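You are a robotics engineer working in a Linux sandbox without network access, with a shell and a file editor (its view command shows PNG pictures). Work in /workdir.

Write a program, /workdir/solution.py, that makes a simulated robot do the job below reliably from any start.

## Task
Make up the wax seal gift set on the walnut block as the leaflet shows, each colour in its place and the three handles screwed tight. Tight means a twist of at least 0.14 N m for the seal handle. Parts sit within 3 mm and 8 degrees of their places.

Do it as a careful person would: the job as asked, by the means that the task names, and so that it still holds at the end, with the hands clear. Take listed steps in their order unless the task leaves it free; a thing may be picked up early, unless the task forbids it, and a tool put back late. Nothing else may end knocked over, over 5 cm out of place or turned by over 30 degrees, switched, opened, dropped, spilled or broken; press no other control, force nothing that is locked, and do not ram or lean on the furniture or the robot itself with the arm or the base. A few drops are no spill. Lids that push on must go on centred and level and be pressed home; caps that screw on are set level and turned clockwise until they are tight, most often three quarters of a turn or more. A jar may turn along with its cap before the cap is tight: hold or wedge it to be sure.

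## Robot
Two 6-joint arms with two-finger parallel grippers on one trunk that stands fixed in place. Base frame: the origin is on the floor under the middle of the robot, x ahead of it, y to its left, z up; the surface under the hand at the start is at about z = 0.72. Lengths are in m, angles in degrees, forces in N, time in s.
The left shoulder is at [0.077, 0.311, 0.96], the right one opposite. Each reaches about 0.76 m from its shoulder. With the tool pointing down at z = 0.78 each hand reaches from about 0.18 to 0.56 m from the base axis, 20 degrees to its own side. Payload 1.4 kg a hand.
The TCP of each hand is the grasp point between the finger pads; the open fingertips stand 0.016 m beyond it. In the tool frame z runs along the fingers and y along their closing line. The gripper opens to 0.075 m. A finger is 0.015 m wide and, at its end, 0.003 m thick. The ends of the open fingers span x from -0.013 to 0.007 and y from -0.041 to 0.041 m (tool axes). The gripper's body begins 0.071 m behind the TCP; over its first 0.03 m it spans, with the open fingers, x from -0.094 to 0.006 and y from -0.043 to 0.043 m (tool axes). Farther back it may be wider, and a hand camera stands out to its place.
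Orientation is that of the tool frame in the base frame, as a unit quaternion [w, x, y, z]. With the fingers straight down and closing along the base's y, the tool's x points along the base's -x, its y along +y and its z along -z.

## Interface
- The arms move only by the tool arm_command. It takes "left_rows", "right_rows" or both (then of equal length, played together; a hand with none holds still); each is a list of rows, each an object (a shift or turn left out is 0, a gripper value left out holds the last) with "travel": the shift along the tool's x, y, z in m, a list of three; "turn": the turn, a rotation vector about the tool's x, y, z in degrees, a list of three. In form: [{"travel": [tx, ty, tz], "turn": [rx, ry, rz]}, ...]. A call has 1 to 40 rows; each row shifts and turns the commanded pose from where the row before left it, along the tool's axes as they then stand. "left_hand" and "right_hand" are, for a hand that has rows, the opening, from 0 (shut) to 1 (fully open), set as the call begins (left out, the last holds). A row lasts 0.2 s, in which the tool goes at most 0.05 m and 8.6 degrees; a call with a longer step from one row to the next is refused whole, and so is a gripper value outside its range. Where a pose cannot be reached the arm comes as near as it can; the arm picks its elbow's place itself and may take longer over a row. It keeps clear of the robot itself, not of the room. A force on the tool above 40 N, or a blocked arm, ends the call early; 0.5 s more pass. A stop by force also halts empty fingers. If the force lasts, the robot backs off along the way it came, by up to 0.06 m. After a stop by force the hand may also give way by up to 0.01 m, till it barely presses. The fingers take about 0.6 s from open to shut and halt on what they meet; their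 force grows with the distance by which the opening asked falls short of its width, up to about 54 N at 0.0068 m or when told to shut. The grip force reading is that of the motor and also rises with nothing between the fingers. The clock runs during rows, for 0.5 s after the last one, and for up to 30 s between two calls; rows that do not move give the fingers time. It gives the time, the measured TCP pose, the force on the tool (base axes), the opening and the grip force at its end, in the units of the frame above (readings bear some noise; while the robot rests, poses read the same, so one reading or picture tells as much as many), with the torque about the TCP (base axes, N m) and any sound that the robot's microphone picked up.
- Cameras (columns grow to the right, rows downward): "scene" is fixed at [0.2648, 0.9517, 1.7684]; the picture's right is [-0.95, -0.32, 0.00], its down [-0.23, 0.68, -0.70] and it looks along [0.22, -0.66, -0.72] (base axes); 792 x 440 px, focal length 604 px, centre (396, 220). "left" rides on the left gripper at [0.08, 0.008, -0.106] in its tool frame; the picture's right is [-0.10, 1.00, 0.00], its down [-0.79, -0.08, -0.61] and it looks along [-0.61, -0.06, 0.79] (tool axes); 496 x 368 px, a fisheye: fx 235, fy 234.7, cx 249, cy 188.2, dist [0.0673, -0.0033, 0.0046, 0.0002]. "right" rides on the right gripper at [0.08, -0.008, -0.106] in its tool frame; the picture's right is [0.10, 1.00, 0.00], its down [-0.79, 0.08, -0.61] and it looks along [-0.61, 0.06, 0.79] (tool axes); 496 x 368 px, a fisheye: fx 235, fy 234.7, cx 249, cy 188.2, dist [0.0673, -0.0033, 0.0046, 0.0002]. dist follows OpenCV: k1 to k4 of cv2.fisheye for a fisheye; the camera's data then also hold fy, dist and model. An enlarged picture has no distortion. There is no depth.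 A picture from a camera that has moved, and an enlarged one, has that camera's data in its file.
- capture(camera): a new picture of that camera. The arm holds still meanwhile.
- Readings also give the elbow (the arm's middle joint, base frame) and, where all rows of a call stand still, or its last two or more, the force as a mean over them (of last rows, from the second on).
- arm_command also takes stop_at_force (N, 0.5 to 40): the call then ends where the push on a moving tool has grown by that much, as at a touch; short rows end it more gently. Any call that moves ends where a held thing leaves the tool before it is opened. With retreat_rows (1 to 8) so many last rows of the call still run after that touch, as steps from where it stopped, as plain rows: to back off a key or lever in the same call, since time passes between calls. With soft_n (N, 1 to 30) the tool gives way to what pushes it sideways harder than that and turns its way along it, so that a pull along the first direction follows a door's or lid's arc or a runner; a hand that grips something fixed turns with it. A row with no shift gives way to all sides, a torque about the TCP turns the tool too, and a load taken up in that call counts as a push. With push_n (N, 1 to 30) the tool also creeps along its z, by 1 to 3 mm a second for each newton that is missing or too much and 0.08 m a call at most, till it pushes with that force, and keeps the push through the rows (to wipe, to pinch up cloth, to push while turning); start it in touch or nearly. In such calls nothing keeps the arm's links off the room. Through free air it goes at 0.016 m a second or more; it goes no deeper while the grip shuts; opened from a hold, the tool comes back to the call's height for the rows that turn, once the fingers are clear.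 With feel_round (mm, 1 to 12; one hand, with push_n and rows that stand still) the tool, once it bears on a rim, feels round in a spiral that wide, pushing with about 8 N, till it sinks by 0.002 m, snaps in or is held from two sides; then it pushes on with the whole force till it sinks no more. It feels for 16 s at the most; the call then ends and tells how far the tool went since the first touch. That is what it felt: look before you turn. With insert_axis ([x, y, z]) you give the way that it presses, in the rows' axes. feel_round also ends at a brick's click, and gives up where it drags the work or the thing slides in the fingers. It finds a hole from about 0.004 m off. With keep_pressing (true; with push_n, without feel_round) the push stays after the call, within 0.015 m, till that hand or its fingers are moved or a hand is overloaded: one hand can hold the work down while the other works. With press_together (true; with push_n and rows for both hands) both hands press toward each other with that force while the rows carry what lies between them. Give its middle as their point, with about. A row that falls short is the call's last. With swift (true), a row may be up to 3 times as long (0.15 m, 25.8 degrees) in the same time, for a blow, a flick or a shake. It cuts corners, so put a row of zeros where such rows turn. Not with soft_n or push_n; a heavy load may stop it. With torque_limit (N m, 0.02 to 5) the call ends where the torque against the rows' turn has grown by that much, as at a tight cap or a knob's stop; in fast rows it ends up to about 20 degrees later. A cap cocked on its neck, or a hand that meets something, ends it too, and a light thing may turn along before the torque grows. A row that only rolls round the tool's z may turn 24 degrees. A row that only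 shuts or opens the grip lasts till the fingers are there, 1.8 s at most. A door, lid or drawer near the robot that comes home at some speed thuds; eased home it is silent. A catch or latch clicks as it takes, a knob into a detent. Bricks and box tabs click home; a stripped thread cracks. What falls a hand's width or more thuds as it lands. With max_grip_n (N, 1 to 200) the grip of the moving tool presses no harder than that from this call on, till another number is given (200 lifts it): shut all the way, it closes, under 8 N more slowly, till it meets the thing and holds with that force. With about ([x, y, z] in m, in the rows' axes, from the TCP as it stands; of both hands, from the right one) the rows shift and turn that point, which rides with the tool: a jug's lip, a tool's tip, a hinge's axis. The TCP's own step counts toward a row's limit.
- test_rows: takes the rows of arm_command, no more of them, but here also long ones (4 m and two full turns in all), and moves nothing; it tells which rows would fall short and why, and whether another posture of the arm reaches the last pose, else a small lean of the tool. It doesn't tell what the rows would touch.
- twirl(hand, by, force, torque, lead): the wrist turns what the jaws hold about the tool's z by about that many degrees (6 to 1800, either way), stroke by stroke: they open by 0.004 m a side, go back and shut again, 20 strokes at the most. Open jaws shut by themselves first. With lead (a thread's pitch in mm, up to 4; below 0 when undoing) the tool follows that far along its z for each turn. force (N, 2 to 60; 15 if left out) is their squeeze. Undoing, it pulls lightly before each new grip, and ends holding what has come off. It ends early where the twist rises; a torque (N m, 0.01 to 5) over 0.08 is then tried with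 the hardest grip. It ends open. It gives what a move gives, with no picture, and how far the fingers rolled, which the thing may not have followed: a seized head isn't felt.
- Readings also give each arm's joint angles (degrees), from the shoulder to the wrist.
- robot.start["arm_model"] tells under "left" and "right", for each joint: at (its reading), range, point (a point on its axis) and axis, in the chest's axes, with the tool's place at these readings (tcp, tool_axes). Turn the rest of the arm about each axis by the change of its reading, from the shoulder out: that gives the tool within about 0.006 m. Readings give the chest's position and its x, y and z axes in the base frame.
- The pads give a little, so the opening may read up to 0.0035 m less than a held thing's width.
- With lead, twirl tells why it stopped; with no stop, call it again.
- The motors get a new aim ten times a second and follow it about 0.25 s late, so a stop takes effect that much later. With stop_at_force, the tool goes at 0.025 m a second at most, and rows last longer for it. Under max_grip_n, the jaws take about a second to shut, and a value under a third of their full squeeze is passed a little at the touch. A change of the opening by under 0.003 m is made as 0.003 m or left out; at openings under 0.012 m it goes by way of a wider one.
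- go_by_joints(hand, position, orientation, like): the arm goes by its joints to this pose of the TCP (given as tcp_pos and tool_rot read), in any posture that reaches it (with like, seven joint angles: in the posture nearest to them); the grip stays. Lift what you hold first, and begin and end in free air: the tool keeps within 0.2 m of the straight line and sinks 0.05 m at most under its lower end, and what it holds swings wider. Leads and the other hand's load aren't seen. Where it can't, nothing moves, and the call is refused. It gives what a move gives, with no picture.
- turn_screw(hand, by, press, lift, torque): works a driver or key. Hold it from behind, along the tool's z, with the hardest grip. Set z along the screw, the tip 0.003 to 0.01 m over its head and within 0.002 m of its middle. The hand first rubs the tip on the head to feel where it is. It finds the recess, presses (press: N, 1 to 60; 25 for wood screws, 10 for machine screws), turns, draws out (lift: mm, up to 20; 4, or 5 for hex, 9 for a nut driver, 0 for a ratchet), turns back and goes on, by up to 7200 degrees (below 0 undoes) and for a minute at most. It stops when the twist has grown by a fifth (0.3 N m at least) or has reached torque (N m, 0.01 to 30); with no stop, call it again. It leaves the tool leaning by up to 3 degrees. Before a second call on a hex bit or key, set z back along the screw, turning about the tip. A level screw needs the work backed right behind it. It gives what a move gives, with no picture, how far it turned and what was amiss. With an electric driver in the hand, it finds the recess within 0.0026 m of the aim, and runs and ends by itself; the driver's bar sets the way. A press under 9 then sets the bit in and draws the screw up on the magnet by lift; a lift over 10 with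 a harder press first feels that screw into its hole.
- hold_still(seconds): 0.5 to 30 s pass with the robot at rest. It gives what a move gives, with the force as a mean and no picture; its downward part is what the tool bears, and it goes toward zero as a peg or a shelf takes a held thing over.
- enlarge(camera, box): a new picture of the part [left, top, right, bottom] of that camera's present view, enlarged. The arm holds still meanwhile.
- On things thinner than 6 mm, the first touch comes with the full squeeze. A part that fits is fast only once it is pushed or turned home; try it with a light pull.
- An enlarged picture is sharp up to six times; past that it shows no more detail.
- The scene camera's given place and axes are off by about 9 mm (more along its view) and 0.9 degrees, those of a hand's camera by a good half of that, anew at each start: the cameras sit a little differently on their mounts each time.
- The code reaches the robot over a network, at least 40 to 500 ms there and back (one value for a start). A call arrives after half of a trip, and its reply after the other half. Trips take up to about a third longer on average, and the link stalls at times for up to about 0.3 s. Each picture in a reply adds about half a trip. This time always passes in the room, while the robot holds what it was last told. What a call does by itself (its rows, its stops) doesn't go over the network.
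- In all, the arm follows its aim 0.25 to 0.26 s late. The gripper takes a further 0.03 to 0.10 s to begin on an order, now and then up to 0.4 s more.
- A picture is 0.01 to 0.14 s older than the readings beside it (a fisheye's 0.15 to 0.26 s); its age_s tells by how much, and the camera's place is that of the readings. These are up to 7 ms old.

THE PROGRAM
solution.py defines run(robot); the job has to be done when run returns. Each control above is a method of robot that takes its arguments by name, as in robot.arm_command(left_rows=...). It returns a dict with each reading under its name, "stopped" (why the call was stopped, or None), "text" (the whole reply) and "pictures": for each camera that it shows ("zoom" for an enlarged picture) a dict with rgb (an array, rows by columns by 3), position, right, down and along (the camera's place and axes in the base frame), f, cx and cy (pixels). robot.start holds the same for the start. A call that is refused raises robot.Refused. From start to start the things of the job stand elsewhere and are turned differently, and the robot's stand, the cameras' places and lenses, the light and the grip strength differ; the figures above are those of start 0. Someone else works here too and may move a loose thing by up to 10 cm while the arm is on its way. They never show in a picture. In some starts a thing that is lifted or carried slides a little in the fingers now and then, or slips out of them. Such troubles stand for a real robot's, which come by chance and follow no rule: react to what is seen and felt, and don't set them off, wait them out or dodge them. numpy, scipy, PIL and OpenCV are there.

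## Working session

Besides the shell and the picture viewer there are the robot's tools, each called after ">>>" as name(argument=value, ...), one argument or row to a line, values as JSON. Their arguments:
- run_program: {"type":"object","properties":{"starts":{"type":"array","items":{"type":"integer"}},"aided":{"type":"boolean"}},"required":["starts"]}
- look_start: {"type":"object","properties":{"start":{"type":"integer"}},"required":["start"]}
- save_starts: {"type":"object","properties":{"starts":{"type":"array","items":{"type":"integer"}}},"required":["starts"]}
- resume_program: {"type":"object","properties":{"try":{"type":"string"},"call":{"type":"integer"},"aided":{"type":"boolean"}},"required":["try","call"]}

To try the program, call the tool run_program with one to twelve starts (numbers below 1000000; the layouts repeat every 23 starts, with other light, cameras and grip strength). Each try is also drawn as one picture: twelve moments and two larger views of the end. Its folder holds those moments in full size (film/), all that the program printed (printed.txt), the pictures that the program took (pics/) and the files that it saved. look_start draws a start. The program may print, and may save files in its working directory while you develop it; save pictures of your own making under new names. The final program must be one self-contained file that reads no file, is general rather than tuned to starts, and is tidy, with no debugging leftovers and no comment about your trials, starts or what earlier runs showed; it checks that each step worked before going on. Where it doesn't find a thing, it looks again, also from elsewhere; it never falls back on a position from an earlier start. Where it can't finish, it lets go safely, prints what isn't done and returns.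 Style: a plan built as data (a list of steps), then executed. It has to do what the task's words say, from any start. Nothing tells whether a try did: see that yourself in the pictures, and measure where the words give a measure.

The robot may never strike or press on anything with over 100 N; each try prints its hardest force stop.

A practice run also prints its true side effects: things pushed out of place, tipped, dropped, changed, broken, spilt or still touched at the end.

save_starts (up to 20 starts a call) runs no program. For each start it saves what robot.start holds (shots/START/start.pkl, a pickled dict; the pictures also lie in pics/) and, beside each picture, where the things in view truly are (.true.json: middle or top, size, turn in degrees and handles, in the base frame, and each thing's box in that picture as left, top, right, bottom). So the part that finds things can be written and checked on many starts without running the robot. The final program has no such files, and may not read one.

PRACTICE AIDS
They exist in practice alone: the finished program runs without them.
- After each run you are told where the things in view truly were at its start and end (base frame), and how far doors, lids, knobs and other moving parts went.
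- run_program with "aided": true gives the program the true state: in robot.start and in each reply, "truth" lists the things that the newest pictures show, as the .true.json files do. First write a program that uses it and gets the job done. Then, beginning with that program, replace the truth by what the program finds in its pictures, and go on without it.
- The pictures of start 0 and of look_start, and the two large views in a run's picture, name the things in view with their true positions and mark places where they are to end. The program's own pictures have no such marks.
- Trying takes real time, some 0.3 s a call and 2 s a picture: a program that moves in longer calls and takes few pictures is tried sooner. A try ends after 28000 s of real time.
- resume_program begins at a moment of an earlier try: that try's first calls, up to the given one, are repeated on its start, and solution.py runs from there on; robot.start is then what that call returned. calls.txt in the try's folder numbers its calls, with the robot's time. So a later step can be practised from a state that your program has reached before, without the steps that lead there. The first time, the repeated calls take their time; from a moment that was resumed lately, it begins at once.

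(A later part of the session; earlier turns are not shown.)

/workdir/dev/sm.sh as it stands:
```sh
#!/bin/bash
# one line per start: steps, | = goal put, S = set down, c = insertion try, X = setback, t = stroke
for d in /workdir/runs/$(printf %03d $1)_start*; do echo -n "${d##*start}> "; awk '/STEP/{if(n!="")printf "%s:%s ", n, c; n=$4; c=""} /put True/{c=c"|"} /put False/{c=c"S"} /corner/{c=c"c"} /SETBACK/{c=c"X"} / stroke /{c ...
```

>>> run_program(
  starts=[108,104,113,98,103,99,85,81,90,86],
  aided=true,
)

```text
start 108: the program ran to its end; ended at 2037 s after 1027 calls; force stops 0; side effects: none; picture: runs/040_start108/film.png
truly, at the start (base frame, m): square seal die middle [0.669, 0.001, 0.741], turned 178.0 degrees; hexagonal seal die middle [0.483, -0.119, 0.741], turned 158.0 degrees; triangular seal die middle [0.454, 0.09, 0.741], turned 171.0 degrees; sealing wax stick middle [0.562, 0.358, 0.736], turned 88.0 degrees; sealing wax stick middle [0.679, 0.336, 0.736], turned 12.0 degrees; sealing wax stick middle [0.634, 0.428, 0.736], turned -94.0 degrees; sealing wax stick middle [0.423, 0.22, 0.726], turned 13.0 degrees; tea light middle [0.542, 0.255, 0.737], turned 90.0 degrees; seal handle middle [0.418, -0.24, 0.732], turned -174.0 degrees; seal handle middle [0.508, -0.248, 0.741], turned 170.0 degrees; seal handle middle [0.473, -0.297, 0.739], turned -17.0 degrees; walnut gift block middle [0.565, 0.075, 0.738], turned -90.0 degrees; seal set kit board middle [0.565, 0.075, 0.732], turned -90.0 degrees
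truly, at the end (base frame, m): square seal die middle [0.602, 0.035, 0.753], turned 177.0 degrees; hexagonal seal die middle [0.602, -0.025, 0.753], turned -155.0 degrees; triangular seal die middle [0.539, 0.036, 0.753], turned -92.0 degrees; sealing wax stick middle [0.568, 0.181, 0.748], turned 90.0 degrees; sealing wax stick middle [0.567, 0.15, 0.748], turned 90.0 degrees; sealing wax stick middle [0.568, 0.121, 0.748], turned -90.0 degrees; sealing wax stick middle [0.567, 0.091, 0.748], turned 90.0 degrees; tea light middle [0.531, -0.023, 0.749], turned 31.0 degrees; seal handle middle [0.602, 0.035, 0.795], turned 126.0 degrees; seal handle middle [0.602, -0.025, 0.795], turned -128.0 degrees; seal handle middle [0.534, 0.036, 0.795], turned -150.0 degrees; folded blue t-shirt middle [0.34, -0.697, 0.751], turned -89.0 degrees; folded blue t-shirt middle [0.344, -0.704, 0.73], turned -91.0 degrees; round stamp middle [0.51, -0.62, 0.736], turned -90.0 degrees

start 104: the program ran to its end; ended at 2232 s after 977 calls; force stops 0; side effects: none; picture: runs/040_start104/film.png
truly, at the start (base frame, m): square seal die middle [0.368, -0.011, 0.732], turned 105.0 degrees; hexagonal seal die middle [0.48, -0.206, 0.741], turned 106.0 degrees; triangular seal die middle [0.39, -0.306, 0.732], turned -17.0 degrees; sealing wax stick middle [0.432, 0.284, 0.736], turned -173.0 degrees; sealing wax stick middle [0.555, 0.347, 0.736], turned 179.0 degrees; sealing wax stick middle [0.429, 0.438, 0.736], turned -149.0 degrees; sealing wax stick middle [0.587, 0.429, 0.736], turned 94.0 degrees; tea light middle [0.402, 0.169, 0.737], turned -120.0 degrees; seal handle middle [0.526, -0.257, 0.743], turned -150.0 degrees; seal handle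 middle [0.514, -0.394, 0.732], turned -64.0 degrees; seal handle middle [0.473, -0.094, 0.741], turned -114.0 degrees; walnut gift block middle [0.515, 0.075, 0.738], turned -90.0 degrees; folded blue t-shirt middle [0.29, -0.697, 0.751], turned -89.0 degrees; seal set kit board middle [0.515, 0.075, 0.732], turned -90.0 degrees; round stamp middle [0.46, -0.62, 0.736], turned -90.0 degrees; folded blue t-shirt middle [0.294, -0.704, 0.73], turned -91.0 degrees
truly, at the end (base frame, m): square seal die middle [0.553, 0.035, 0.753], turned 177.0 degrees; hexagonal seal die middle [0.553, -0.025, 0.753], turned 85.0 degrees; triangular seal die middle [0.482, 0.031, 0.753], turned 148.0 degrees; sealing wax stick middle [0.516, 0.18, 0.748], turned -90.0 degrees; sealing wax stick middle [0.517, 0.15, 0.748], turned 90.0 degrees; sealing wax stick middle [0.518, 0.12, 0.748], turned -90.0 degrees; sealing wax stick middle [0.516, 0.09, 0.748], turned 90.0 degrees; tea light middle [0.48, -0.024, 0.749], turned 175.0 degrees; seal handle middle [0.553, 0.035, 0.795], turned 151.0 degrees; seal handle middle [0.553, -0.025, 0.795], turned -110.0 degrees; seal handle middle [0.485, 0.035, 0.795], turned 166.0 degrees; round stamp middle [0.46, -0.62, 0.736], turned -90.0 degrees; folded blue t-shirt middle [0.29, -0.697, 0.751], turned -89.0 degrees; folded blue t-shirt middle [0.294, -0.704, 0.73], turned -91.0 degrees

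start 113: the program ran to its end; ended at 1803 s after 955 calls; force stops 0; side effects: none; picture: runs/040_start113/film.png
truly, at the start (base frame, m): square seal die middle [0.379, -0.146, 0.736], turned -85.0 degrees; hexagonal seal die middle [0.645, -0.264, 0.738], turned -84.0 degrees; triangular seal die middle [0.509, -0.373, 0.741], turned 92.0 degrees; sealing wax stick middle [0.377, 0.215, 0.734], turned 123.0 degrees; sealing wax stick middle [0.418, 0.313, 0.727], turned 89.0 degrees; sealing wax stick middle [0.549, 0.169, 0.736], turned 7.0 degrees; sealing wax stick middle [0.384, -0.054, 0.734], turned -25.0 degrees; tea light middle [0.38, 0.026, 0.733], turned -3.0 degrees; seal handle middle [0.336, -0.343, 0.732], turned -10.0 degrees; seal handle middle [0.531, -0.251, 0.744], turned -119.0 degrees; seal handle middle [0.632, -0.118, 0.743], turned -54.0 degrees; walnut gift block middle [0.515, -0.075, 0.738], turned -90.0 degrees; seal set kit board middle [0.515, -0.075, 0.732], turned -90.0 degrees; folded blue t-shirt middle [0.29, -0.847, 0.751], turned -89.0 degrees; round stamp middle [0.46, -0.77, 0.736], turned -90.0 degrees; folded blue t-shirt middle [0.294, -0.854, 0.73], turned -91.0 degrees
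truly, at the end (base frame, m): square seal die middle [0.552, -0.114, 0.753], turned -3.0 degrees; hexagonal seal die middle [0.552, -0.174, 0.753], turned 25.0 degrees; triangular seal die middle [0.481, -0.118, 0.753], turned 148.0 degrees; sealing wax stick middle [0.517, 0.031, 0.748], turned 89.0 degrees; sealing wax stick middle [0.516, 0.001, 0.748], turned 90.0 degrees; sealing wax stick middle [0.517, -0.03, 0.748], turned 90.0 degrees; sealing wax stick middle [0.516, -0.059, 0.748], turned 90.0 degrees; tea light middle [0.48, -0.173, 0.749], turned -69.0 degrees; seal handle middle [0.552, -0.114, 0.795], turned -154.0 degrees; seal handle middle [0.552, -0.174, 0.795], turned -153.0 degrees; seal handle middle [0.484, -0.114, 0.795], turned -97.0 degrees; round stamp middle [0.46, -0.77, 0.736], turned -90.0 degrees; folded blue t-shirt middle [0.29, -0.847, 0.751], turned -89.0 degrees
truly, parts that move: embossing roller carrier plate slides from 0 (shut) to 250 (open) mm: 0 at the start, 0 to 0 on the way, 0 at the end
Setback on the way to the green stick in slot 2: the fingers have missed the green stick
Setback on the way to the hexagonal die in the hexagonal pocket: the hexagonal die has slipped
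Setback on the way to the triangular die in the triangular pocket: the triangular die has slipped
Setback on the way to the teal handle tight on the square die: the teal handle has slipped

start 98: the program ran to its end; ended at 2067 s after 1060 calls; force stops 0; side effects: none; picture: runs/040_start98/film.png
truly, at the start (base frame, m): square seal die middle [0.513, -0.353, 0.739], turned -141.0 degrees; hexagonal seal die middle [0.596, -0.356, 0.738], turned -116.0 degrees; triangular seal die middle [0.656, -0.207, 0.727], turned -77.0 degrees; sealing wax stick middle [0.625, 0.2, 0.736], turned 172.0 degrees; sealing wax stick middle [0.506, 0.247, 0.736], turned 10.0 degrees; sealing wax stick middle [0.379, 0.382, 0.727], turned 161.0 degrees; sealing wax stick middle [0.563, 0.359, 0.736], turned -124.0 degrees; tea light middle [0.58, 0.215, 0.737], turned 88.0 degrees; seal handle middle [0.394, -0.238, 0.739], turned -115.0 degrees; seal handle middle [0.507, -0.274, 0.741], turned 15.0 degrees; seal handle middle [0.537, -0.174, 0.745], turned -159.0 degrees; folded blue t-shirt middle [0.29, -0.747, 0.751], turned -89.0 degrees; folded blue t-shirt middle [0.294, -0.754, 0.73], turned -91.0 degrees; round stamp middle [0.46, -0.67, 0.736], turned -90.0 degrees; embossing roller carrier plate middle [0.66, 0.815, 0.865], slid to 0.0 (shut 0.0, open 0.25)
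truly, at the end (base frame, m): square seal die middle [0.552, -0.014, 0.753], turned -3.0 degrees; hexagonal seal die middle [0.552, -0.074, 0.753], turned 25.0 degrees; triangular seal die middle [0.489, -0.014, 0.753], turned -92.0 degrees; sealing wax stick middle [0.517, 0.131, 0.748], turned 90.0 degrees; sealing wax stick middle [0.516, 0.101, 0.748], turned 90.0 degrees; sealing wax stick middle [0.517, 0.072, 0.748], turned 90.0 degrees; sealing wax stick middle [0.517, 0.041, 0.748], turned -90.0 degrees; tea light middle [0.48, -0.073, 0.749], turned 65.0 degrees; seal handle middle [0.552, -0.014, 0.795], turned -142.0 degrees; seal handle middle [0.552, -0.074, 0.795], turned -163.0 degrees; seal handle middle [0.484, -0.014, 0.795], turned -101.0 degrees; round stamp middle [0.46, -0.67, 0.736], turned -90.0 degrees; folded blue t-shirt middle [0.29, -0.747, 0.751], turned -89.0 degrees; folded blue t-shirt middle [0.294, -0.754, 0.73], turned -91.0 degrees
truly, parts that move: embossing roller carrier plate slides from 0 (shut) to 250 (open) mm: 0 at the start, 0 to 0 on the way, 0 at the end
Setback on the way to the red stick in slot 1: the fingers have missed the red stick
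Setback on the way to the red stick in slot 1: the fingers have missed the red stick

start 103: the program ran to its end; ended at 2110 s after 1084 calls; force stops 0; side effects: none; picture: runs/040_start103/film.png
truly, at the start (base frame, m): square seal die middle [0.459, 0.029, 0.741], turned 2.0 degrees; hexagonal seal die middle [0.511, -0.04, 0.741], turned 149.0 degrees; triangular seal die middle [0.431, 0.129, 0.737], turned -119.0 degrees; sealing wax stick middle [0.426, 0.361, 0.726], turned 154.0 degrees; sealing wax stick middle [0.547, 0.32, 0.736], turned 79.0 degrees; sealing wax stick middle [0.559, 0.513, 0.734], turned -1.0 degrees; sealing wax stick middle [0.644, 0.502, 0.735], turned -139.0 degrees; tea light middle [0.504, 0.504, 0.734], turned 125.0 degrees; seal handle middle [0.562, -0.168, 0.741], turned 9.0 degrees; seal handle middle [0.427, -0.268, 0.732], turned -129.0 degrees; seal handle middle [0.73, -0.101, 0.732], turned 48.0 degrees; folded blue t-shirt middle [0.34, -0.647, 0.751], turned -89.0 degrees; folded blue t-shirt middle [0.344, -0.654, 0.73], turned -91.0 degrees; round stamp middle [0.51, -0.57, 0.736], turned -90.0 degrees
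truly, at the end (base frame, m): square seal die middle [0.603, 0.084, 0.753], turned 87.0 degrees; hexagonal seal die middle [0.603, 0.024, 0.753], turned -154.0 degrees; triangular seal die middle [0.54, 0.083, 0.753], turned -92.0 degrees; sealing wax stick middle [0.567, 0.228, 0.748], turned -90.0 degrees; sealing wax stick middle [0.567, 0.198, 0.748], turned 90.0 degrees; sealing wax stick middle [0.568, 0.168, 0.748], turned -90.0 degrees; sealing wax stick middle [0.568, 0.138, 0.748], turned 90.0 degrees; tea light middle [0.531, 0.026, 0.749], turned -28.0 degrees; seal handle middle [0.603, 0.084, 0.795], turned -153.0 degrees; seal handle middle [0.603, 0.024, 0.795], turned 73.0 degrees; seal handle middle [0.535, 0.084, 0.795], turned 110.0 degrees; folded blue t-shirt middle [0.34, -0.647, 0.751], turned -89.0 degrees; folded blue t-shirt middle [0.344, -0.654, 0.73], turned -91.0 degrees; round stamp middle [0.51, -0.57, 0.736], turned -90.0 degrees
truly, parts that move: embossing roller carrier plate slides from 0 (shut) to 250 (open) mm: 0 at the start, 0 to 0 on the way, 0 at the end
Setback on the way to the purple stick in slot 4: the fingers have missed the purple stick
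Setback on the way to the purple stick in slot 4: the fingers have missed the purple stick

start 99: the program ran to its end; ended at 1834 s after 880 calls; force stops 0; side effects: none; picture: runs/040_start99/film.png
truly, at the start (base frame, m): square seal die middle [0.388, -0.412, 0.732], turned 141.0 degrees; hexagonal seal die middle [0.514, -0.41, 0.737], turned -96.0 degrees; triangular seal die middle [0.442, -0.383, 0.741], turned 69.0 degrees; sealing wax stick middle [0.436, 0.245, 0.736], turned 50.0 degrees; sealing wax stick middle [0.378, 0.114, 0.726], turned 1.0 degrees; sealing wax stick middle [0.447, 0.354, 0.735], turned 36.0 degrees; sealing wax stick middle [0.396, -0.032, 0.736], turned 150.0 degrees; tea light middle [0.603, 0.331, 0.737], turned 147.0 degrees; seal handle middle [0.638, -0.282, 0.738], turned 88.0 degrees; seal handle middle [0.645, -0.118, 0.736], turned 19.0 degrees; seal handle middle [0.561, -0.452, 0.732], turned -160.0 degrees; folded blue t-shirt middle [0.29, -0.797, 0.751], turned -89.0 degrees; folded blue t-shirt middle [0.294, -0.804, 0.73], turned -91.0 degrees; round stamp middle [0.46, -0.72, 0.736], turned -90.0 degrees
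truly, at the end (base frame, m): square seal die middle [0.552, -0.064, 0.753], turned -93.0 degrees; hexagonal seal die middle [0.552, -0.124, 0.753], turned -35.0 degrees; triangular seal die middle [0.482, -0.059, 0.753], turned 28.0 degrees; sealing wax stick middle [0.516, 0.081, 0.748], turned 90.0 degrees; sealing wax stick middle [0.517, 0.052, 0.748], turned 90.0 degrees; sealing wax stick middle [0.517, 0.021, 0.748], turned 90.0 degrees; sealing wax stick middle [0.516, -0.01, 0.748], turned 90.0 degrees; tea light middle [0.48, -0.121, 0.749], turned 106.0 degrees; seal handle middle [0.552, -0.064, 0.795], turned 112.0 degrees; seal handle middle [0.552, -0.124, 0.795], turned -162.0 degrees; seal handle middle [0.484, -0.064, 0.795], turned -68.0 degrees; round stamp middle [0.46, -0.72, 0.736], turned -90.0 degrees; folded blue t-shirt middle [0.29, -0.797, 0.751], turned -89.0 degrees; folded blue t-shirt middle [0.294, -0.804, 0.73], turned -91.0 degrees

start 85: the program ran to its end; ended at 1952 s after 983 calls; force stops 0; side effects: none; picture: runs/040_start85/film.png
truly, at the start (base frame, m): square seal die middle [0.669, 0.001, 0.741], turned 178.0 degrees; hexagonal seal die middle [0.483, -0.119, 0.741], turned 158.0 degrees; triangular seal die middle [0.454, 0.09, 0.741], turned 171.0 degrees; sealing wax stick middle [0.562, 0.358, 0.736], turned 88.0 degrees; sealing wax stick middle [0.679, 0.336, 0.736], turned 12.0 degrees; sealing wax stick middle [0.634, 0.428, 0.736], turned -94.0 degrees; sealing wax stick middle [0.423, 0.22, 0.726], turned 13.0 degrees; tea light middle [0.542, 0.255, 0.737], turned 90.0 degrees; seal handle middle [0.418, -0.24, 0.732], turned -174.0 degrees; seal handle middle [0.508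, -0.248, 0.741], turned 170.0 degrees; seal handle middle [0.473, -0.297, 0.739], turned -17.0 degrees; walnut gift block middle [0.565, 0.075, 0.738], turned -90.0 degrees; seal set kit board middle [0.565, 0.075, 0.732], turned -90.0 degrees
truly, at the end (base frame, m): square seal die middle [0.603, 0.034, 0.753], turned 177.0 degrees; hexagonal seal die middle [0.603, -0.026, 0.753], turned -155.0 degrees; triangular seal die middle [0.54, 0.034, 0.753], turned -92.0 degrees; sealing wax stick middle [0.566, 0.18, 0.748], turned 90.0 degrees; sealing wax stick middle [0.567, 0.149, 0.748], turned -90.0 degrees; sealing wax stick middle [0.567, 0.12, 0.748], turned -90.0 degrees; sealing wax stick middle [0.567, 0.09, 0.748], turned 90.0 degrees; tea light middle [0.53, -0.024, 0.749], turned 55.0 degrees; seal handle middle [0.603, 0.034, 0.795], turned 145.0 degrees; seal handle middle [0.603, -0.026, 0.795], turned -133.0 degrees; seal handle middle [0.535, 0.034, 0.795], turned -161.0 degrees; folded blue t-shirt middle [0.34, -0.697, 0.751], turned -89.0 degrees; folded blue t-shirt middle [0.344, -0.704, 0.73], turned -91.0 degrees; round stamp middle [0.51, -0.62, 0.736], turned -90.0 degrees
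Setback on the way to the green stick in slot 2: the fingers have missed the green stick

start 81: the program ran to its end; ended at 1701 s after 894 calls; force stops 0; side effects: none; picture: runs/040_start81/film.png
truly, at the start (base frame, m): square seal die middle [0.368, -0.011, 0.732], turned 105.0 degrees; hexagonal seal die middle [0.48, -0.206, 0.741], turned 106.0 degrees; triangular seal die middle [0.39, -0.306, 0.732], turned -17.0 degrees; sealing wax stick middle [0.432, 0.284, 0.736], turned -173.0 degrees; sealing wax stick middle [0.555, 0.347, 0.736], turned 179.0 degrees; sealing wax stick middle [0.429, 0.438, 0.736], turned -149.0 degrees; sealing wax stick middle [0.587, 0.429, 0.736], turned 94.0 degrees; tea light middle [0.402, 0.169, 0.737], turned -120.0 degrees; seal handle middle [0.526, -0.257, 0.743], turned -150.0 degrees; seal handle middle [0.514, -0.394, 0.732], turned -64.0 degrees; seal handle middle [0.473, -0.094, 0.741], turned -114.0 degrees; round stamp middle [0.46, -0.62, 0.736], turned -90.0 degrees; folded blue t-shirt middle [0.29, -0.697, 0.751], turned -89.0 degrees; walnut gift block middle [0.515, 0.075, 0.738], turned -90.0 degrees; folded blue t-shirt middle [0.294, -0.704, 0.73], turned -91.0 degrees; seal set kit board middle [0.515, 0.075, 0.732], turned -90.0 degrees
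truly, at the end (base frame, m): square seal die middle [0.552, 0.035, 0.753], turned 177.0 degrees; hexagonal seal die middle [0.552, -0.025, 0.753], turned 85.0 degrees; triangular seal die middle [0.481, 0.031, 0.753], turned 148.0 degrees; sealing wax stick middle [0.516, 0.179, 0.748], turned -90.0 degrees; sealing wax stick middle [0.517, 0.15, 0.748], turned 90.0 degrees; sealing wax stick middle [0.516, 0.12, 0.748], turned -90.0 degrees; sealing wax stick middle [0.516, 0.09, 0.748], turned 90.0 degrees; tea light middle [0.48, -0.024, 0.749], turned 163.0 degrees; seal handle middle [0.552, 0.035, 0.795], turned 156.0 degrees; seal handle middle [0.552, -0.025, 0.795], turned -112.0 degrees; seal handle middle [0.484, 0.035, 0.795], turned -62.0 degrees; round stamp middle [0.46, -0.62, 0.736], turned -90.0 degrees; folded blue t-shirt middle [0.29, -0.697, 0.751], turned -89.0 degrees; folded blue t-shirt middle [0.294, -0.704, 0.73], turned -91.0 degrees

start 90: the program ran to its end; ended at 1447 s after 863 calls; force stops 0; side effects: none; picture: runs/040_start90/film.png
truly, at the start (base frame, m): square seal die middle [0.379, -0.146, 0.736], turned -85.0 degrees; hexagonal seal die middle [0.645, -0.264, 0.738], turned -84.0 degrees; triangular seal die middle [0.509, -0.373, 0.741], turned 92.0 degrees; sealing wax stick middle [0.377, 0.215, 0.734], turned 123.0 degrees; sealing wax stick middle [0.418, 0.313, 0.727], turned 89.0 degrees; sealing wax stick middle [0.549, 0.169, 0.736], turned 7.0 degrees; sealing wax stick middle [0.384, -0.054, 0.734], turned -25.0 degrees; tea light middle [0.38, 0.026, 0.733], turned -3.0 degrees; seal handle middle [0.336, -0.343, 0.732], turned -10.0 degrees; seal handle middle [0.531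, -0.251, 0.744], turned -119.0 degrees; seal handle middle [0.632, -0.118, 0.743], turned -54.0 degrees; walnut gift block middle [0.515, -0.075, 0.738], turned -90.0 degrees; seal set kit board middle [0.515, -0.075, 0.732], turned -90.0 degrees; embossing roller carrier plate middle [0.66, 0.715, 0.865], slid to 0.0 (shut 0.0, open 0.25)
truly, at the end (base frame, m): square seal die middle [0.552, -0.114, 0.753], turned -3.0 degrees; hexagonal seal die middle [0.552, -0.174, 0.753], turned -34.0 degrees; triangular seal die middle [0.481, -0.118, 0.753], turned 148.0 degrees; sealing wax stick middle [0.515, 0.03, 0.748], turned 90.0 degrees; sealing wax stick middle [0.516, 0.001, 0.748], turned 90.0 degrees; sealing wax stick middle [0.517, -0.029, 0.748], turned 90.0 degrees; sealing wax stick middle [0.516, -0.058, 0.748], turned 90.0 degrees; tea light middle [0.48, -0.173, 0.749], turned -59.0 degrees; seal handle middle [0.552, -0.114, 0.795], turned -174.0 degrees; seal handle middle [0.552, -0.174, 0.795], turned -156.0 degrees; seal handle middle [0.484, -0.114, 0.795], turned -93.0 degrees; round stamp middle [0.46, -0.77, 0.736], turned -90.0 degrees; folded blue t-shirt middle [0.29, -0.847, 0.751], turned -89.0 degrees
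truly, parts that move: embossing roller carrier plate slides from 0 (shut) to 250 (open) mm: 0 at the start, 0 to 0 on the way, 0 at the end

start 86: the program ran to its end; ended at 1811 s after 877 calls; force stops 0; side effects: none; picture: runs/040_start86/film.png
truly, at the start (base frame, m): square seal die middle [0.403, -0.121, 0.741], turned 28.0 degrees; hexagonal seal die middle [0.381, -0.298, 0.732], turned -17.0 degrees; triangular seal die middle [0.458, -0.315, 0.732], turned 100.0 degrees; sealing wax stick middle [0.43, 0.366, 0.736], turned -130.0 degrees; sealing wax stick middle [0.383, 0.151, 0.734], turned 149.0 degrees; sealing wax stick middle [0.508, 0.462, 0.733], turned 132.0 degrees; sealing wax stick middle [0.377, 0.463, 0.727], turned -85.0 degrees; tea light middle [0.611, 0.392, 0.737], turned 40.0 degrees; seal handle middle [0.292, -0.17, 0.732], turned 151.0 degrees; seal handle middle [0.484, -0.187, 0.741], turned -158.0 degrees; seal handle middle [0.655, -0.222, 0.732], turned 87.0 degrees; folded blue t-shirt middle [0.29, -0.697, 0.751], turned -89.0 degrees; folded blue t-shirt middle [0.294, -0.704, 0.73], turned -91.0 degrees; round stamp middle [0.46, -0.62, 0.736], turned -90.0 degrees
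truly, at the end (base frame, m): square seal die middle [0.552, 0.036, 0.753], turned -3.0 degrees; hexagonal seal die middle [0.552, -0.024, 0.753], turned 85.0 degrees; triangular seal die middle [0.482, 0.04, 0.753], turned 28.0 degrees; sealing wax stick middle [0.516, 0.181, 0.748], turned -90.0 degrees; sealing wax stick middle [0.516, 0.15, 0.748], turned -90.0 degrees; sealing wax stick middle [0.517, 0.121, 0.748], turned 91.0 degrees; sealing wax stick middle [0.517, 0.09, 0.748], turned -90.0 degrees; tea light middle [0.481, -0.022, 0.749], turned -44.0 degrees; seal handle middle [0.552, 0.036, 0.795], turned 48.0 degrees; seal handle middle [0.552, -0.024, 0.795], turned -141.0 degrees; seal handle middle [0.484, 0.036, 0.795], turned -111.0 degrees; round stamp middle [0.46, -0.62, 0.736], turned -90.0 degrees; folded blue t-shirt middle [0.29, -0.697, 0.751], turned -89.0 degrees; folded blue t-shirt middle [0.294, -0.704, 0.73], turned -91.0 degrees
```

```bash
cd /workdir/dev; ./sm.sh 40; awk '/STEP 2 /,/STEP 3 /' /workdir/runs/040_start98/trace.txt | grep -v "loc q\|anchor\|settle" | cut -c1-220 | head -70
```

```text
103> 2:S|c 3:|c 4:|c 5:X 5:X 5:S|c 7:|c 8:|c 9:|ccc 10:|c 12:S 13:S|ccccT 14:S|ccT 15:|cT [1084 2109 END cpu 134 rss 318]
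104> 2:|c 3:|c 4:|c 5:|ccccccc 7:|c 8:S|c 9:|ccc 10:|c 13:|cT 14:|cccT 15:|ccT [977 2232 END cpu 122 rss 315]
108> 2:|c 3:S|c 4:|c 5:S|c 7:|c 8:|cccc 9:|c 10:|c 13:|cccT 14:|cT 15:|ccT [1027 2037 END cpu 125 rss 307]
113> 2:|cc 3:X 3:|c 4:|c 5:|c 7:|c 8:|c 9:SX 9:|c 10:X 10:|c 12:S 13:X 13:|cT 14:|cT 15:|cT [955 1803 END cpu 105 rss 320]
81> 2:|c 3:|c 4:|c 5:|c 7:|c 8:S|c 9:|c 10:|c 13:|cT 14:|cT 15:S|cT [894 1701 END cpu 102 rss 349]
85> 2:|c 3:X 3:S|c 4:|c 5:S|c 7:|c 8:|c 9:|c 10:|c 13:|cT 14:|ccT 15:|ccT [983 1952 END cpu 109 rss 296]
86> 2:|c 3:|c 4:|c 5:|c 7:|c 8:|c 9:|c 10:|c 13:S|cT 14:|cT 15:S|cT [877 1811 END cpu 97 rss 299]
90> 2:|c 3:|c 4:|c 5:|c 7:|c 8:|c 9:S|c 10:|c 12:S 13:|cT 14:|cT 15:|cT [863 1447 END cpu 93 rss 328]
98> 2:X 2:X 2:SS|c 3:|c 4:|c 5:|c 7:|cc 8:|c 9:|cc 10:S|c 13:S|cT 14:|cT 15:S|ccT [1060 2067 END cpu 122 rss 306]
99> 2:|c 3:S|c 4:|c 5:|cc 7:|c 8:|c 9:|c 10:|c 12:S 13:S|cT 14:|cT 15:S|cT [880 1834 END cpu 122 rss 295]
 62  133 STEP 2 the red stick in slot 1 cpu 34
 67  147    board q0.68 [ 0.1 -0.1 -0.1] [-0.5  0.1  0.1]
 67  147    see red stick 0.82 [110 175 -11] t1 TRUE[ 0  0 -1] t0; tea light 0.72 [ 65 190 -11] t0 TRUE[0 0 0] t0; tea light 0.17 [231 161 -20] t0; tea light 0.29 [240 200 -20] t1
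 67  147  take left MAKESHIFT cost 10.7 w13 open25 lean25 roll25 skew24 room33
 70  156    board q0.79 [ 0.1 -0.1 -0.3] [-0.7 -0.6  0.6]
 70  156    see red stick 0.57 [110 175 -12] t0 TRUE[0 0 0] t0; tea light 0.82 [ 65 190 -11] t2 TRUE[0 0 0] t0
 70  156  take left MAKESHIFT cost 9.2 w13 open25 lean24 roll24 skew24 room33
 75  164   pressed [-2.1  0.4  0.5] [ 0.   0.3 -0. ] F [-2.8, 0.3, 2.6] M [0.06, 0.01, 0.0] w25.3
 77  166   pressed [-1.5  0.   2.9] [-0.   0.3 -0. ] F [-4.1, 0.8, 5.1] M [0.09, 0.05, -0.01] w25.3
 79  168   pressed [-1.5 -0.9  4.4] [-0.4  0.3 -0.1] F [-6.3, 0.8, 8.2] M [0.11, 0.07, 0.04] w25.3
 81  170   pressed [-1.7 -1.2  6. ] [-0.5  0.3 -0.2] F [-5.6, 1.1, 9.3] M [0.14, 0.16, 0.04] w25.0
 82  172   shut w16.3 g16.0 F [-4.9, 0.8, 7.2]
 82  172 SETBACK the fingers have missed the red stick
 82  172 RECOVER 
 85  176 STEP 2 the red stick in slot 1 cpu 37
 88  183    board q0.69 [ 0.1 -0.1  0.1] [-0.1  1.6 -0.5]
 88  183    see red stick 0.83 [111 174 -11] t1 TRUE[ 0  1 -1] t0; tea light 0.72 [ 65 190 -11] t0 TRUE[0 0 0] t0; tea light 0.20 [233 158 -20] t1; tea light 0.20 [227 127 -15] t18
 88  183  take left MAKESHIFT cost 10.7 w13 open25 lean25 roll-25 skew24 room33
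 91  192    board q0.69 [ 0.  -0.1 -0. ] [-0.3  1.  -0.4]
 91  192    see red stick 0.52 [111 174 -12] t1 TRUE[0 1 0] t0; tea light 0.77 [ 65 189 -10] t1 TRUE[ 0  1 -1] t0
 91  192  take left MAKESHIFT cost 9.2 w13 open25 lean23 roll-23 skew24 room33
 95  199   pressed [0.  0.3 0.9] [ 0.2 -0.1 -0.2] F [-4.4, 0.9, 0.8] M [0.03, -0.02, 0.0] w24.3
 97  201   pressed [-0.   0.1  3. ] [ 0.2  0.1 -0.1] F [-2.6, 1.1, 3.4] M [0.02, 0.07, 0.0] w24.3
 99  203   pressed [-0.1  0.3  4.6] [ 0.2  0.1 -0.1] F [-1.4, -0.8, 6.8] M [-0.02, 0.07, 0.03] w24.3
101  205   pressed [-0.1  1.   6.2] [0.4 0.  0. ] F [-5.5, 0.7, 8.0] M [-0.03, 0.09, -0.05] w24.3
102  207   shut w16.0 g16.5 F [-5.3, -0.7, 5.5]
102  207 SETBACK the fingers have missed the red stick
102  207 RECOVER 
105  211 STEP 2 the red stick in slot 1 cpu 40
110  222    board q0.68 [ 0. -0. -0.] [-0.3  0.   0.1]
110  222    see red stick 0.83 [112 175 -11] t3 TRUE[ 0  0 -1] t0; tea light 0.71 [ 65 190 -10] t0 TRUE[ 0  0 -1] t0; tea light 0.16 [238 199 -20] t2; tea light 0.19 [232 156 -20] t1; tea light 0.17 [215  81 -20] t1; tea
110  222  take left MAKESHIFT cost 10.9 w13 open25 lean36 roll-21 skew24 room22
113  230    board q0.67 [-0.3  0.  -0.2] [-0.6  0.3  1.1]
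113  230    see red stick 0.44 [112 175 -11] t1 TRUE[ 0  0 -1] t0; tea light 0.78 [ 65 191 -10] t2 TRUE[ 0 -1 -1] t0
113  230  take left MAKESHIFT cost 9.7 w13 open25 lean38 roll-24 skew24 room22
117  237   pressed [-0.8  0.2  1.6] [-0.1  0.2  0. ] F [-5.0, 0.1, 3.0] M [0.0, 0.04, -0.02] w24.0
119  239   pressed [-0.1 -0.4  4.2] [-0.2 -0.   0. ] F [0.2, 1.8, 7.6] M [0.03, 0.09, -0.02] w23.8
121  241   pressed [ 0.1 -0.9  5.6] [-0.4  0.  -0. ] F [-4.9, 1.4, 7.4] M [0.06, 0.07, -0.04] w24.0
123  243   pressed [ 0.2 -0.9  7.3] [-0.6  0.   0. ] F [-3.0, 1.9, 10.8] M [0.06, 0.15, -0.03] w23.8
124  245   shut w15.5 g16.5 F [-6.3, 0.8, 9.8]
126  247   lag [ 0.8  0.6 -3.6]
127  247    fit red stick q0.66 at [109.9 162.2  20.1] t113.5 moved [-2.6  1.7 -0.6] [  1.9 -10.8  -8.9] TRUE[ 0 12  6] t25
127  247  put False [-200.3  -12.6  -21.8] r[-13.3 -36.4 136. ]
130  256    fit red stick q0.71 at [-202.2  -13.5   16.8] t30.4 moved [-1.8 -2.1  3.5] [-1.8 -2.4 -1.2] TRUE[-1 16  4] t58
134  263   pressed [-0.1 -0.5  1.9] [-0.5  0.1 -0.2] F [-0.9, 0.1, 2.2] M [-0.02, -0.04, 0.03] w12.0
140  273    see red stick 0.75 [-202    4  -21] t90 TRUE[ 1 -1 -1] t90
140  273  take right  cost 1.6 w15 open29 lean15 roll0 skew0 room20
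145  289    board q0.97 [ 0.  -0.1 -0. ] [ 1.8  1.2 -0.4]
145  289    see red stick 0.80 [-201   10  -21] t90 TRUE[ 0 -7 -1] t90
145  289  take right  cost 0.1 w15 open29 lean17 roll0 skew0 room20
150  297   shut w14.0 g16.6 F [-0.5, 0.5, 2.1]
152  300   lag [-0.2  0.2 -2.7]
153  300    fit red stick q0.87 at [-207.5    5.6   20.8] t90.3 moved [-0.2  0.  -0.4] [-0.6  0.6 -0. ] TRUE[ 1 -7 -1] t90
153  300  put False [-205.   -12.6   -8.8] r[142.1  51.7  13.9]
156  308    fit red stick q0.86 at [-205.   -13.6   30.6] t149.5 moved [-0.1  0.2  0.2] [ 0.  -0.3  0.1] TRUE[-3 -6  1] t148
160  314   pressed [-0.4  0.7  2.6] [0.6 0.2 0.2] F [-2.2, -0.4, 2.5] M [-0.02, -0.04, 0.01] w14.0
170  332    see red stick 0.76 [-200  -26  -20] t1 TRUE[0 0 0] t180
170  332  take left  cost 0.6 w13 open27 lean15 roll1 skew0 room22
173  340    board q0.82 [-0.  -0.1  0. ] [ 1.8 -0.6 -0.1]
173  340    see red stick 0.90 [-200  -30  -19] t2 TRUE[ 0  4 -1] t180
173  340  take left  cost -1.0 w13 open27 lean17 roll0 skew0 room23
178  348   shut w12.0 g18.9 F [0.7, -1.8, 1.5]
181  352   lag [ 0.4 -1.  -1.3]
182  352    fit red stick q0.84 at [-198.4  -31.5   17.6] t0.8 moved [ 1.6 -0.6  0. ] [1.1 1.1 0.8] TRUE[ 0  4 -2] t180
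182  352  put True [  0.  105.   -6.8] r[  0.   0. 180.]
185  361    fit red stick q0.81 at [ -1.  103.7  25.6] t0.2 moved [ 0.  -0.1 -0. ] [-0. -0.  0.] TRUE[0 0 0] t179
187  364   lag [ 0.2 -0.6  0.4]
188  364    fit red stick q0.73 at [ -0.  105.1   4.7] t0.4 moved [ 0.5 -0.   0.5] [-0.   0.3  0.1] TRUE[ 1  0 -1] t179
190  368   pressed [-0.1 -0.1  2.5] [ 0.2 -0.2  0.1] F [-3.8, 0.6, 5.5] M [-0.02, 0.01, -0.03] w12.0
191  368    fit red stick q0.80 at [  1.3 105.4  -7.3] t0.4 moved [ 0.1 -0.1  0. ] [ 1.1 -0.  -1. ] TRUE[0 0 1] t180
```

```bash
cd /workdir/dev; f() { awk "/STEP $2 /,/STEP $3 /" /workdir/runs/040_start$1/trace.txt | grep -v "loc q\|anchor\|settle\|board q" | cut -c1-170 | head -$4; echo ------; }; f 103 5 6 36; f 85 3 4 26; f 108 3 4 14; f 113 3 4 12; f 99 3 4 12
```

```text
170  279 STEP 5 the purple stick in slot 4 cpu 41
173  284    see purple st 0.82 [ 81 377 -13] t10 TRUE[-2  0  0] t12
173  284  take left MAKESHIFT cost 7.2 w13 open25 lean43 roll-18 skew24 room33
176  292    see purple st 0.79 [ 78 378 -12] t12 TRUE[ 1 -1 -1] t12
176  292  take left MAKESHIFT cost 5.7 w13 open25 lean42 roll-15 skew24 room27
182  301   shut w16.2 g16.4 F [0.0, -0.4, -0.1]
182  301 SETBACK the fingers have missed the purple stick
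182  301 RECOVER 
185  305 STEP 5 the purple stick in slot 4 cpu 43
188  310    see purple st 0.81 [ 81 377 -13] t11 TRUE[-2  0  0] t12
188  310  take left MAKESHIFT cost 8.1 w13 open25 lean43 roll-18 skew24 room24
191  318    see purple st 0.76 [ 79 378 -12] t12 TRUE[ 0 -1 -1] t12
191  318  take left MAKESHIFT cost 7.5 w13 open25 lean41 roll-16 skew24 room16
196  326   shut w16.6 g16.7 F [-4.1, -3.2, 0.2]
196  326 SETBACK the fingers have missed the purple stick
196  326 RECOVER 
199  331 STEP 5 the purple stick in slot 4 cpu 45
202  336    see purple st 0.82 [ 81 379 -13] t10 TRUE[-2  0  0] t12
202  336  take left MAKESHIFT cost 9.5 w13 open25 lean30 roll19 skew24 room16
205  346    see purple st 0.86 [ 79 380 -13] t12 TRUE[ 0 -1  0] t12
205  346  take left MAKESHIFT cost 7.1 w13 open25 lean28 roll16 skew24 room15
210  355   shut w12.5 g17.4 F [3.0, 2.4, 2.2]
212  358   lag [ 0.6 -0.1 -3.4]
213  358    fit purple stick q0.88 at [ 80.8 374.5  23. ] t19.5 moved [ 0.4 -0.8 -0.2] [-0.2 -0.9  2.1] TRUE[-1  3 -2] t19
213  358  put False [-205.1  158.9  -27.5] r[ 0.  0. 80.]
216  365    fit purple stick q0.88 at [-204.6  158.1   14.2] t0.8 moved [ 0.8 -0.4  0. ] [ 0.  -0.1 -0.3] TRUE[2 1 1] t1
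220  370   pressed [-0.2 -0.5  3.9] [-0.3  0.2  0.3] F [-0.4, -0.5, 6.6] M [0.16, 0.01, 0.02] w12.5
226  381    see purple st 0.81 [-204  158  -20] t3 TRUE[ 0  1 -1] t0
226  381  take left  cost 0.5 w13 open27 lean15 roll3 skew0 room26
229  388    see purple st 0.70 [-203  159  -20] t2 TRUE[-1  0 -1] t0
229  388  take left  cost -1.1 w13 open27 lean15 roll2 skew0 room28
234  396   shut w12.2 g18.3 F [0.1, -0.2, 0.5]
236  399   lag [-0.1  0.  -1. ]
237  399    fit purple stick q0.72 at [-202.4  159.8   14.8] t2.1 moved [ 0.3 -0.2 -0.1] [ 0.  -0.4 -1.4] TRUE[-1 -1  1] t0
237  399  put True [ 0.  15.  -6.8] r[0. 0. 0.]
240  407    fit purple stick q0.78 at [-1.3 20.  26.2] t2.2 moved [1.7 0.8 0.1] [-1.2  0.4  1.3] TRUE[ 1 -1 -1] t2
------
 95  183 STEP 3 the green stick in slot 2 cpu 39
 99  188    see green sti 0.83 [115 261 -11] t1 TRUE[-1  0 -1] t0
 99  188  take left MAKESHIFT cost 11.1 w13 open25 lean29 roll25 skew24 room24
102  196    see green sti 0.82 [115 263 -12] t1 TRUE[-1 -2  0] t0; blue stic 0.49 [ 69 355 -11] t1 TRUE[ 0 -2 -1] t0
102  196  take left MAKESHIFT cost 10.1 w13 open25 lean28 roll24 skew24 room20
106  204   pressed [ 2.  -0.3  1.8] [ 0.1 -0.2 -0.1] F [-3.8, -1.9, 1.4] M [0.03, 0.0, 0.02] w25.4
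108  206   pressed [ 1.9 -0.4  4.2] [-0.3 -0.3 -0.1] F [-2.8, 0.1, 3.9] M [-0.01, 0.08, 0.0] w25.0
110  208   pressed [ 1.9 -1.   6. ] [-0.4 -0.4 -0.2] F [-1.9, 0.2, 5.0] M [0.05, 0.09, 0.01] w25.0
112  209   pressed [ 1.8 -2.2  7.5] [-0.9 -0.5 -0.4] F [-5.1, -0.7, 5.9] M [0.02, 0.11, -0.01] w25.0
113  211   shut w16.0 g17.2 F [-2.1, 1.2, 6.0]
113  211 SETBACK the fingers have missed the green stick
113  211 RECOVER 
116  217 STEP 3 the green stick in slot 2 cpu 41
120  225    see green sti 0.70 [139 264 -21] t88 TRUE[ 0  1 -1] t90
120  225  take left MAKESHIFT cost 13.3 w15 open29 lean37 roll-35 skew33 room33
124  234    see green sti 0.63 [139 264 -21] t90 TRUE[ 0  1 -1] t90
124  234  take left MAKESHIFT cost 11.7 w15 open29 lean36 roll-33 skew33 room29
128  241   pressed [ 1.3 -1.3  2.4] [ 0.1 -0.5  0.1] F [-5.5, -0.2, 2.2] M [0.01, -0.01, 0.03] w29.6
130  243   pressed [ 1.3 -1.1  4.7] [ 0.2 -0.4  0.2] F [-8.2, 0.2, 5.5] M [0.0, 0.04, 0.0] w29.6
132  245   pressed [ 1.2 -0.8  6.3] [ 0.2 -0.4  0.2] F [-8.0, -0.7, 7.7] M [-0.01, 0.13, 0.02] w29.6
133  246   ! left F [-4.7 -0.7 12.1]  
134  246   pressed [ 1.1 -0.9  7.5] [ 0.2 -0.4  0.2] F [-4.1, -1.6, 11.0] M [-0.03, 0.26, -0.01] w29.6
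135  249   shut w16.8 g16.5 F [2.6, -0.8, 2.7]
137  252   lag [ 0.6 -0.1 -3.4]
138  252    fit green stick q0.54 at [125.3 263.    9.6] t55.3 moved [ 0.1  0.1 -1.4] [ 2.7  4.5 -3.8] TRUE[-2  2 -2] t68
138  252    fit green stick q0.53 at [125.3 263.    9.6] t55.3 moved [-0.3  0.1 -1.6] [ 2.7  4.5 -3.8] TRUE[-2  2 -2] t68
------
100  187 STEP 3 the green stick in slot 2 cpu 38
103  191    see green sti 0.82 [115 262 -11] t2 TRUE[-1 -1 -1] t0; tea light 0.16 [236 204 -20] t2; tea light 0.17 [242 171 -20] t1
103  191  take left MAKESHIFT cost 11.1 w13 open25 lean29 roll25 skew24 room25
106  200    see green sti 0.73 [115 263 -11] t2 TRUE[-1 -2 -1] t0; blue stic 0.50 [ 70 354 -11] t0 TRUE[-1 -1 -1] t0
106  200  take left MAKESHIFT cost 9.6 w13 open25 lean28 roll25 skew24 room25
111  208   pressed [1.8 0.1 1.7] [-0.2 -0.5 -0.2] F [-4.9, -0.5, 0.7] M [-0.01, -0.04, -0.02] w25.2
113  209   pressed [1.6 0.2 3.2] [-0.2 -0.5 -0.1] F [-5.0, 0.2, 3.4] M [0.03, 0.05, -0.01] w25.2
115  211   pressed [ 2.2 -0.4  5. ] [-0.3 -0.8  0. ] F [-2.0, 0.9, 5.3] M [0.03, 0.08, -0.03] w25.2
117  213   pressed [ 3.4 -0.7  6.6] [-0.5 -1.2 -0.2] F [0.1, 0.8, 5.8] M [0.05, 0.15, 0.0] w25.2
118  215   shut w12.5 g15.4 F [-2.0, 0.2, 5.2]
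120  218   lag [-0.1 -0.2 -2.6]
121  218    fit green stick q0.78 at [109.4 259.4  19. ] t26.2 moved [ 1.1 -0.2  0.9] [ 1.6 -0.7 -2.7] TRUE[-1  1  1] t25
121  218  put False [-202.9   20.9  -27.5] r[ 0.  0. 60.]
124  224    fit green stick q0.80 at [-201.4   22.    13.3] t0.7 moved [ 0.3  0.  -0.3] [ 0.2  0.2 -0.5] TRUE[0 1 2] t1
------
102  200 STEP 3 the green stick in slot 2 cpu 37
105  206    see green sti 0.94 [-97 388 -20] t0 TRUE[ 0  0 -1] t0
105  206  take left  cost 2.0 w13 open27 lean15 roll0 skew0 room33
108  210    see green sti 0.79 [-97 388 -21] t0 TRUE[0 0 0] t0
108  210  take left  cost -0.0 w13 open27 lean15 roll-0 skew0 room32
114  220   shut w0.7 g0.1 F [-0.1, -0.4, -0.4]
114  220 SETBACK the fingers have missed the green stick
114  220 RECOVER 
118  226 STEP 3 the green stick in slot 2 cpu 39
121  230    see green sti 0.60 [-176  389  -20] t0 TRUE[ 0  0 -1] t0
121  230  take left  cost 2.5 w13 open27 lean15 roll0 skew0 room12
124  235    see green sti 0.77 [-175  389  -21] t0 TRUE[-1  0  0] t0
------
 95  192 STEP 3 the green stick in slot 2 cpu 36
 98  197    see green sti 0.75 [-138  139  -20] t91 TRUE[ 1  0 -2] t90
 98  197  take left  cost 1.7 w15 open21 lean2 roll1 skew0 room32
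102  206    see green sti 0.69 [-137  138  -21] t91 TRUE[ 0  1 -1] t90
102  206  take left  cost 0.2 w15 open21 lean1 roll1 skew0 room32
108  215   shut w14.5 g16.2 F [-1.1, 0.7, 1.0]
110  218   lag [-0.5  0.9 -2.8]
111  218    fit green stick q0.77 at [-145.6  139.8   21.6] t90.9 moved [0.1 0.1 0.2] [ 0.1  0.6 -0.4] TRUE[0 0 0] t90
111  218  put False [-191.1  305.6   -8.8] r[  29.4 -166.5  -44.6]
114  228    fit green stick q0.84 at [-190.8  305.    31.9] t150.1 moved [ 0.2 -0.6  1. ] [ 0.8 -1.1 -0.7] TRUE[ 0 -1  1] t31
118  235   pressed [-0.3 -2.6  4. ] [-0.8 -0.1  0.4] F [-1.0, -0.7, 3.6] M [0.0, -0.09, 0.01] w14.5
124  245    see green sti 0.81 [-196  313  -20] t0 TRUE[ 1  0 -1] t0; blue stic 0.55 [-68 379 -13] t10 TRUE[0 0 0] t11
------
```

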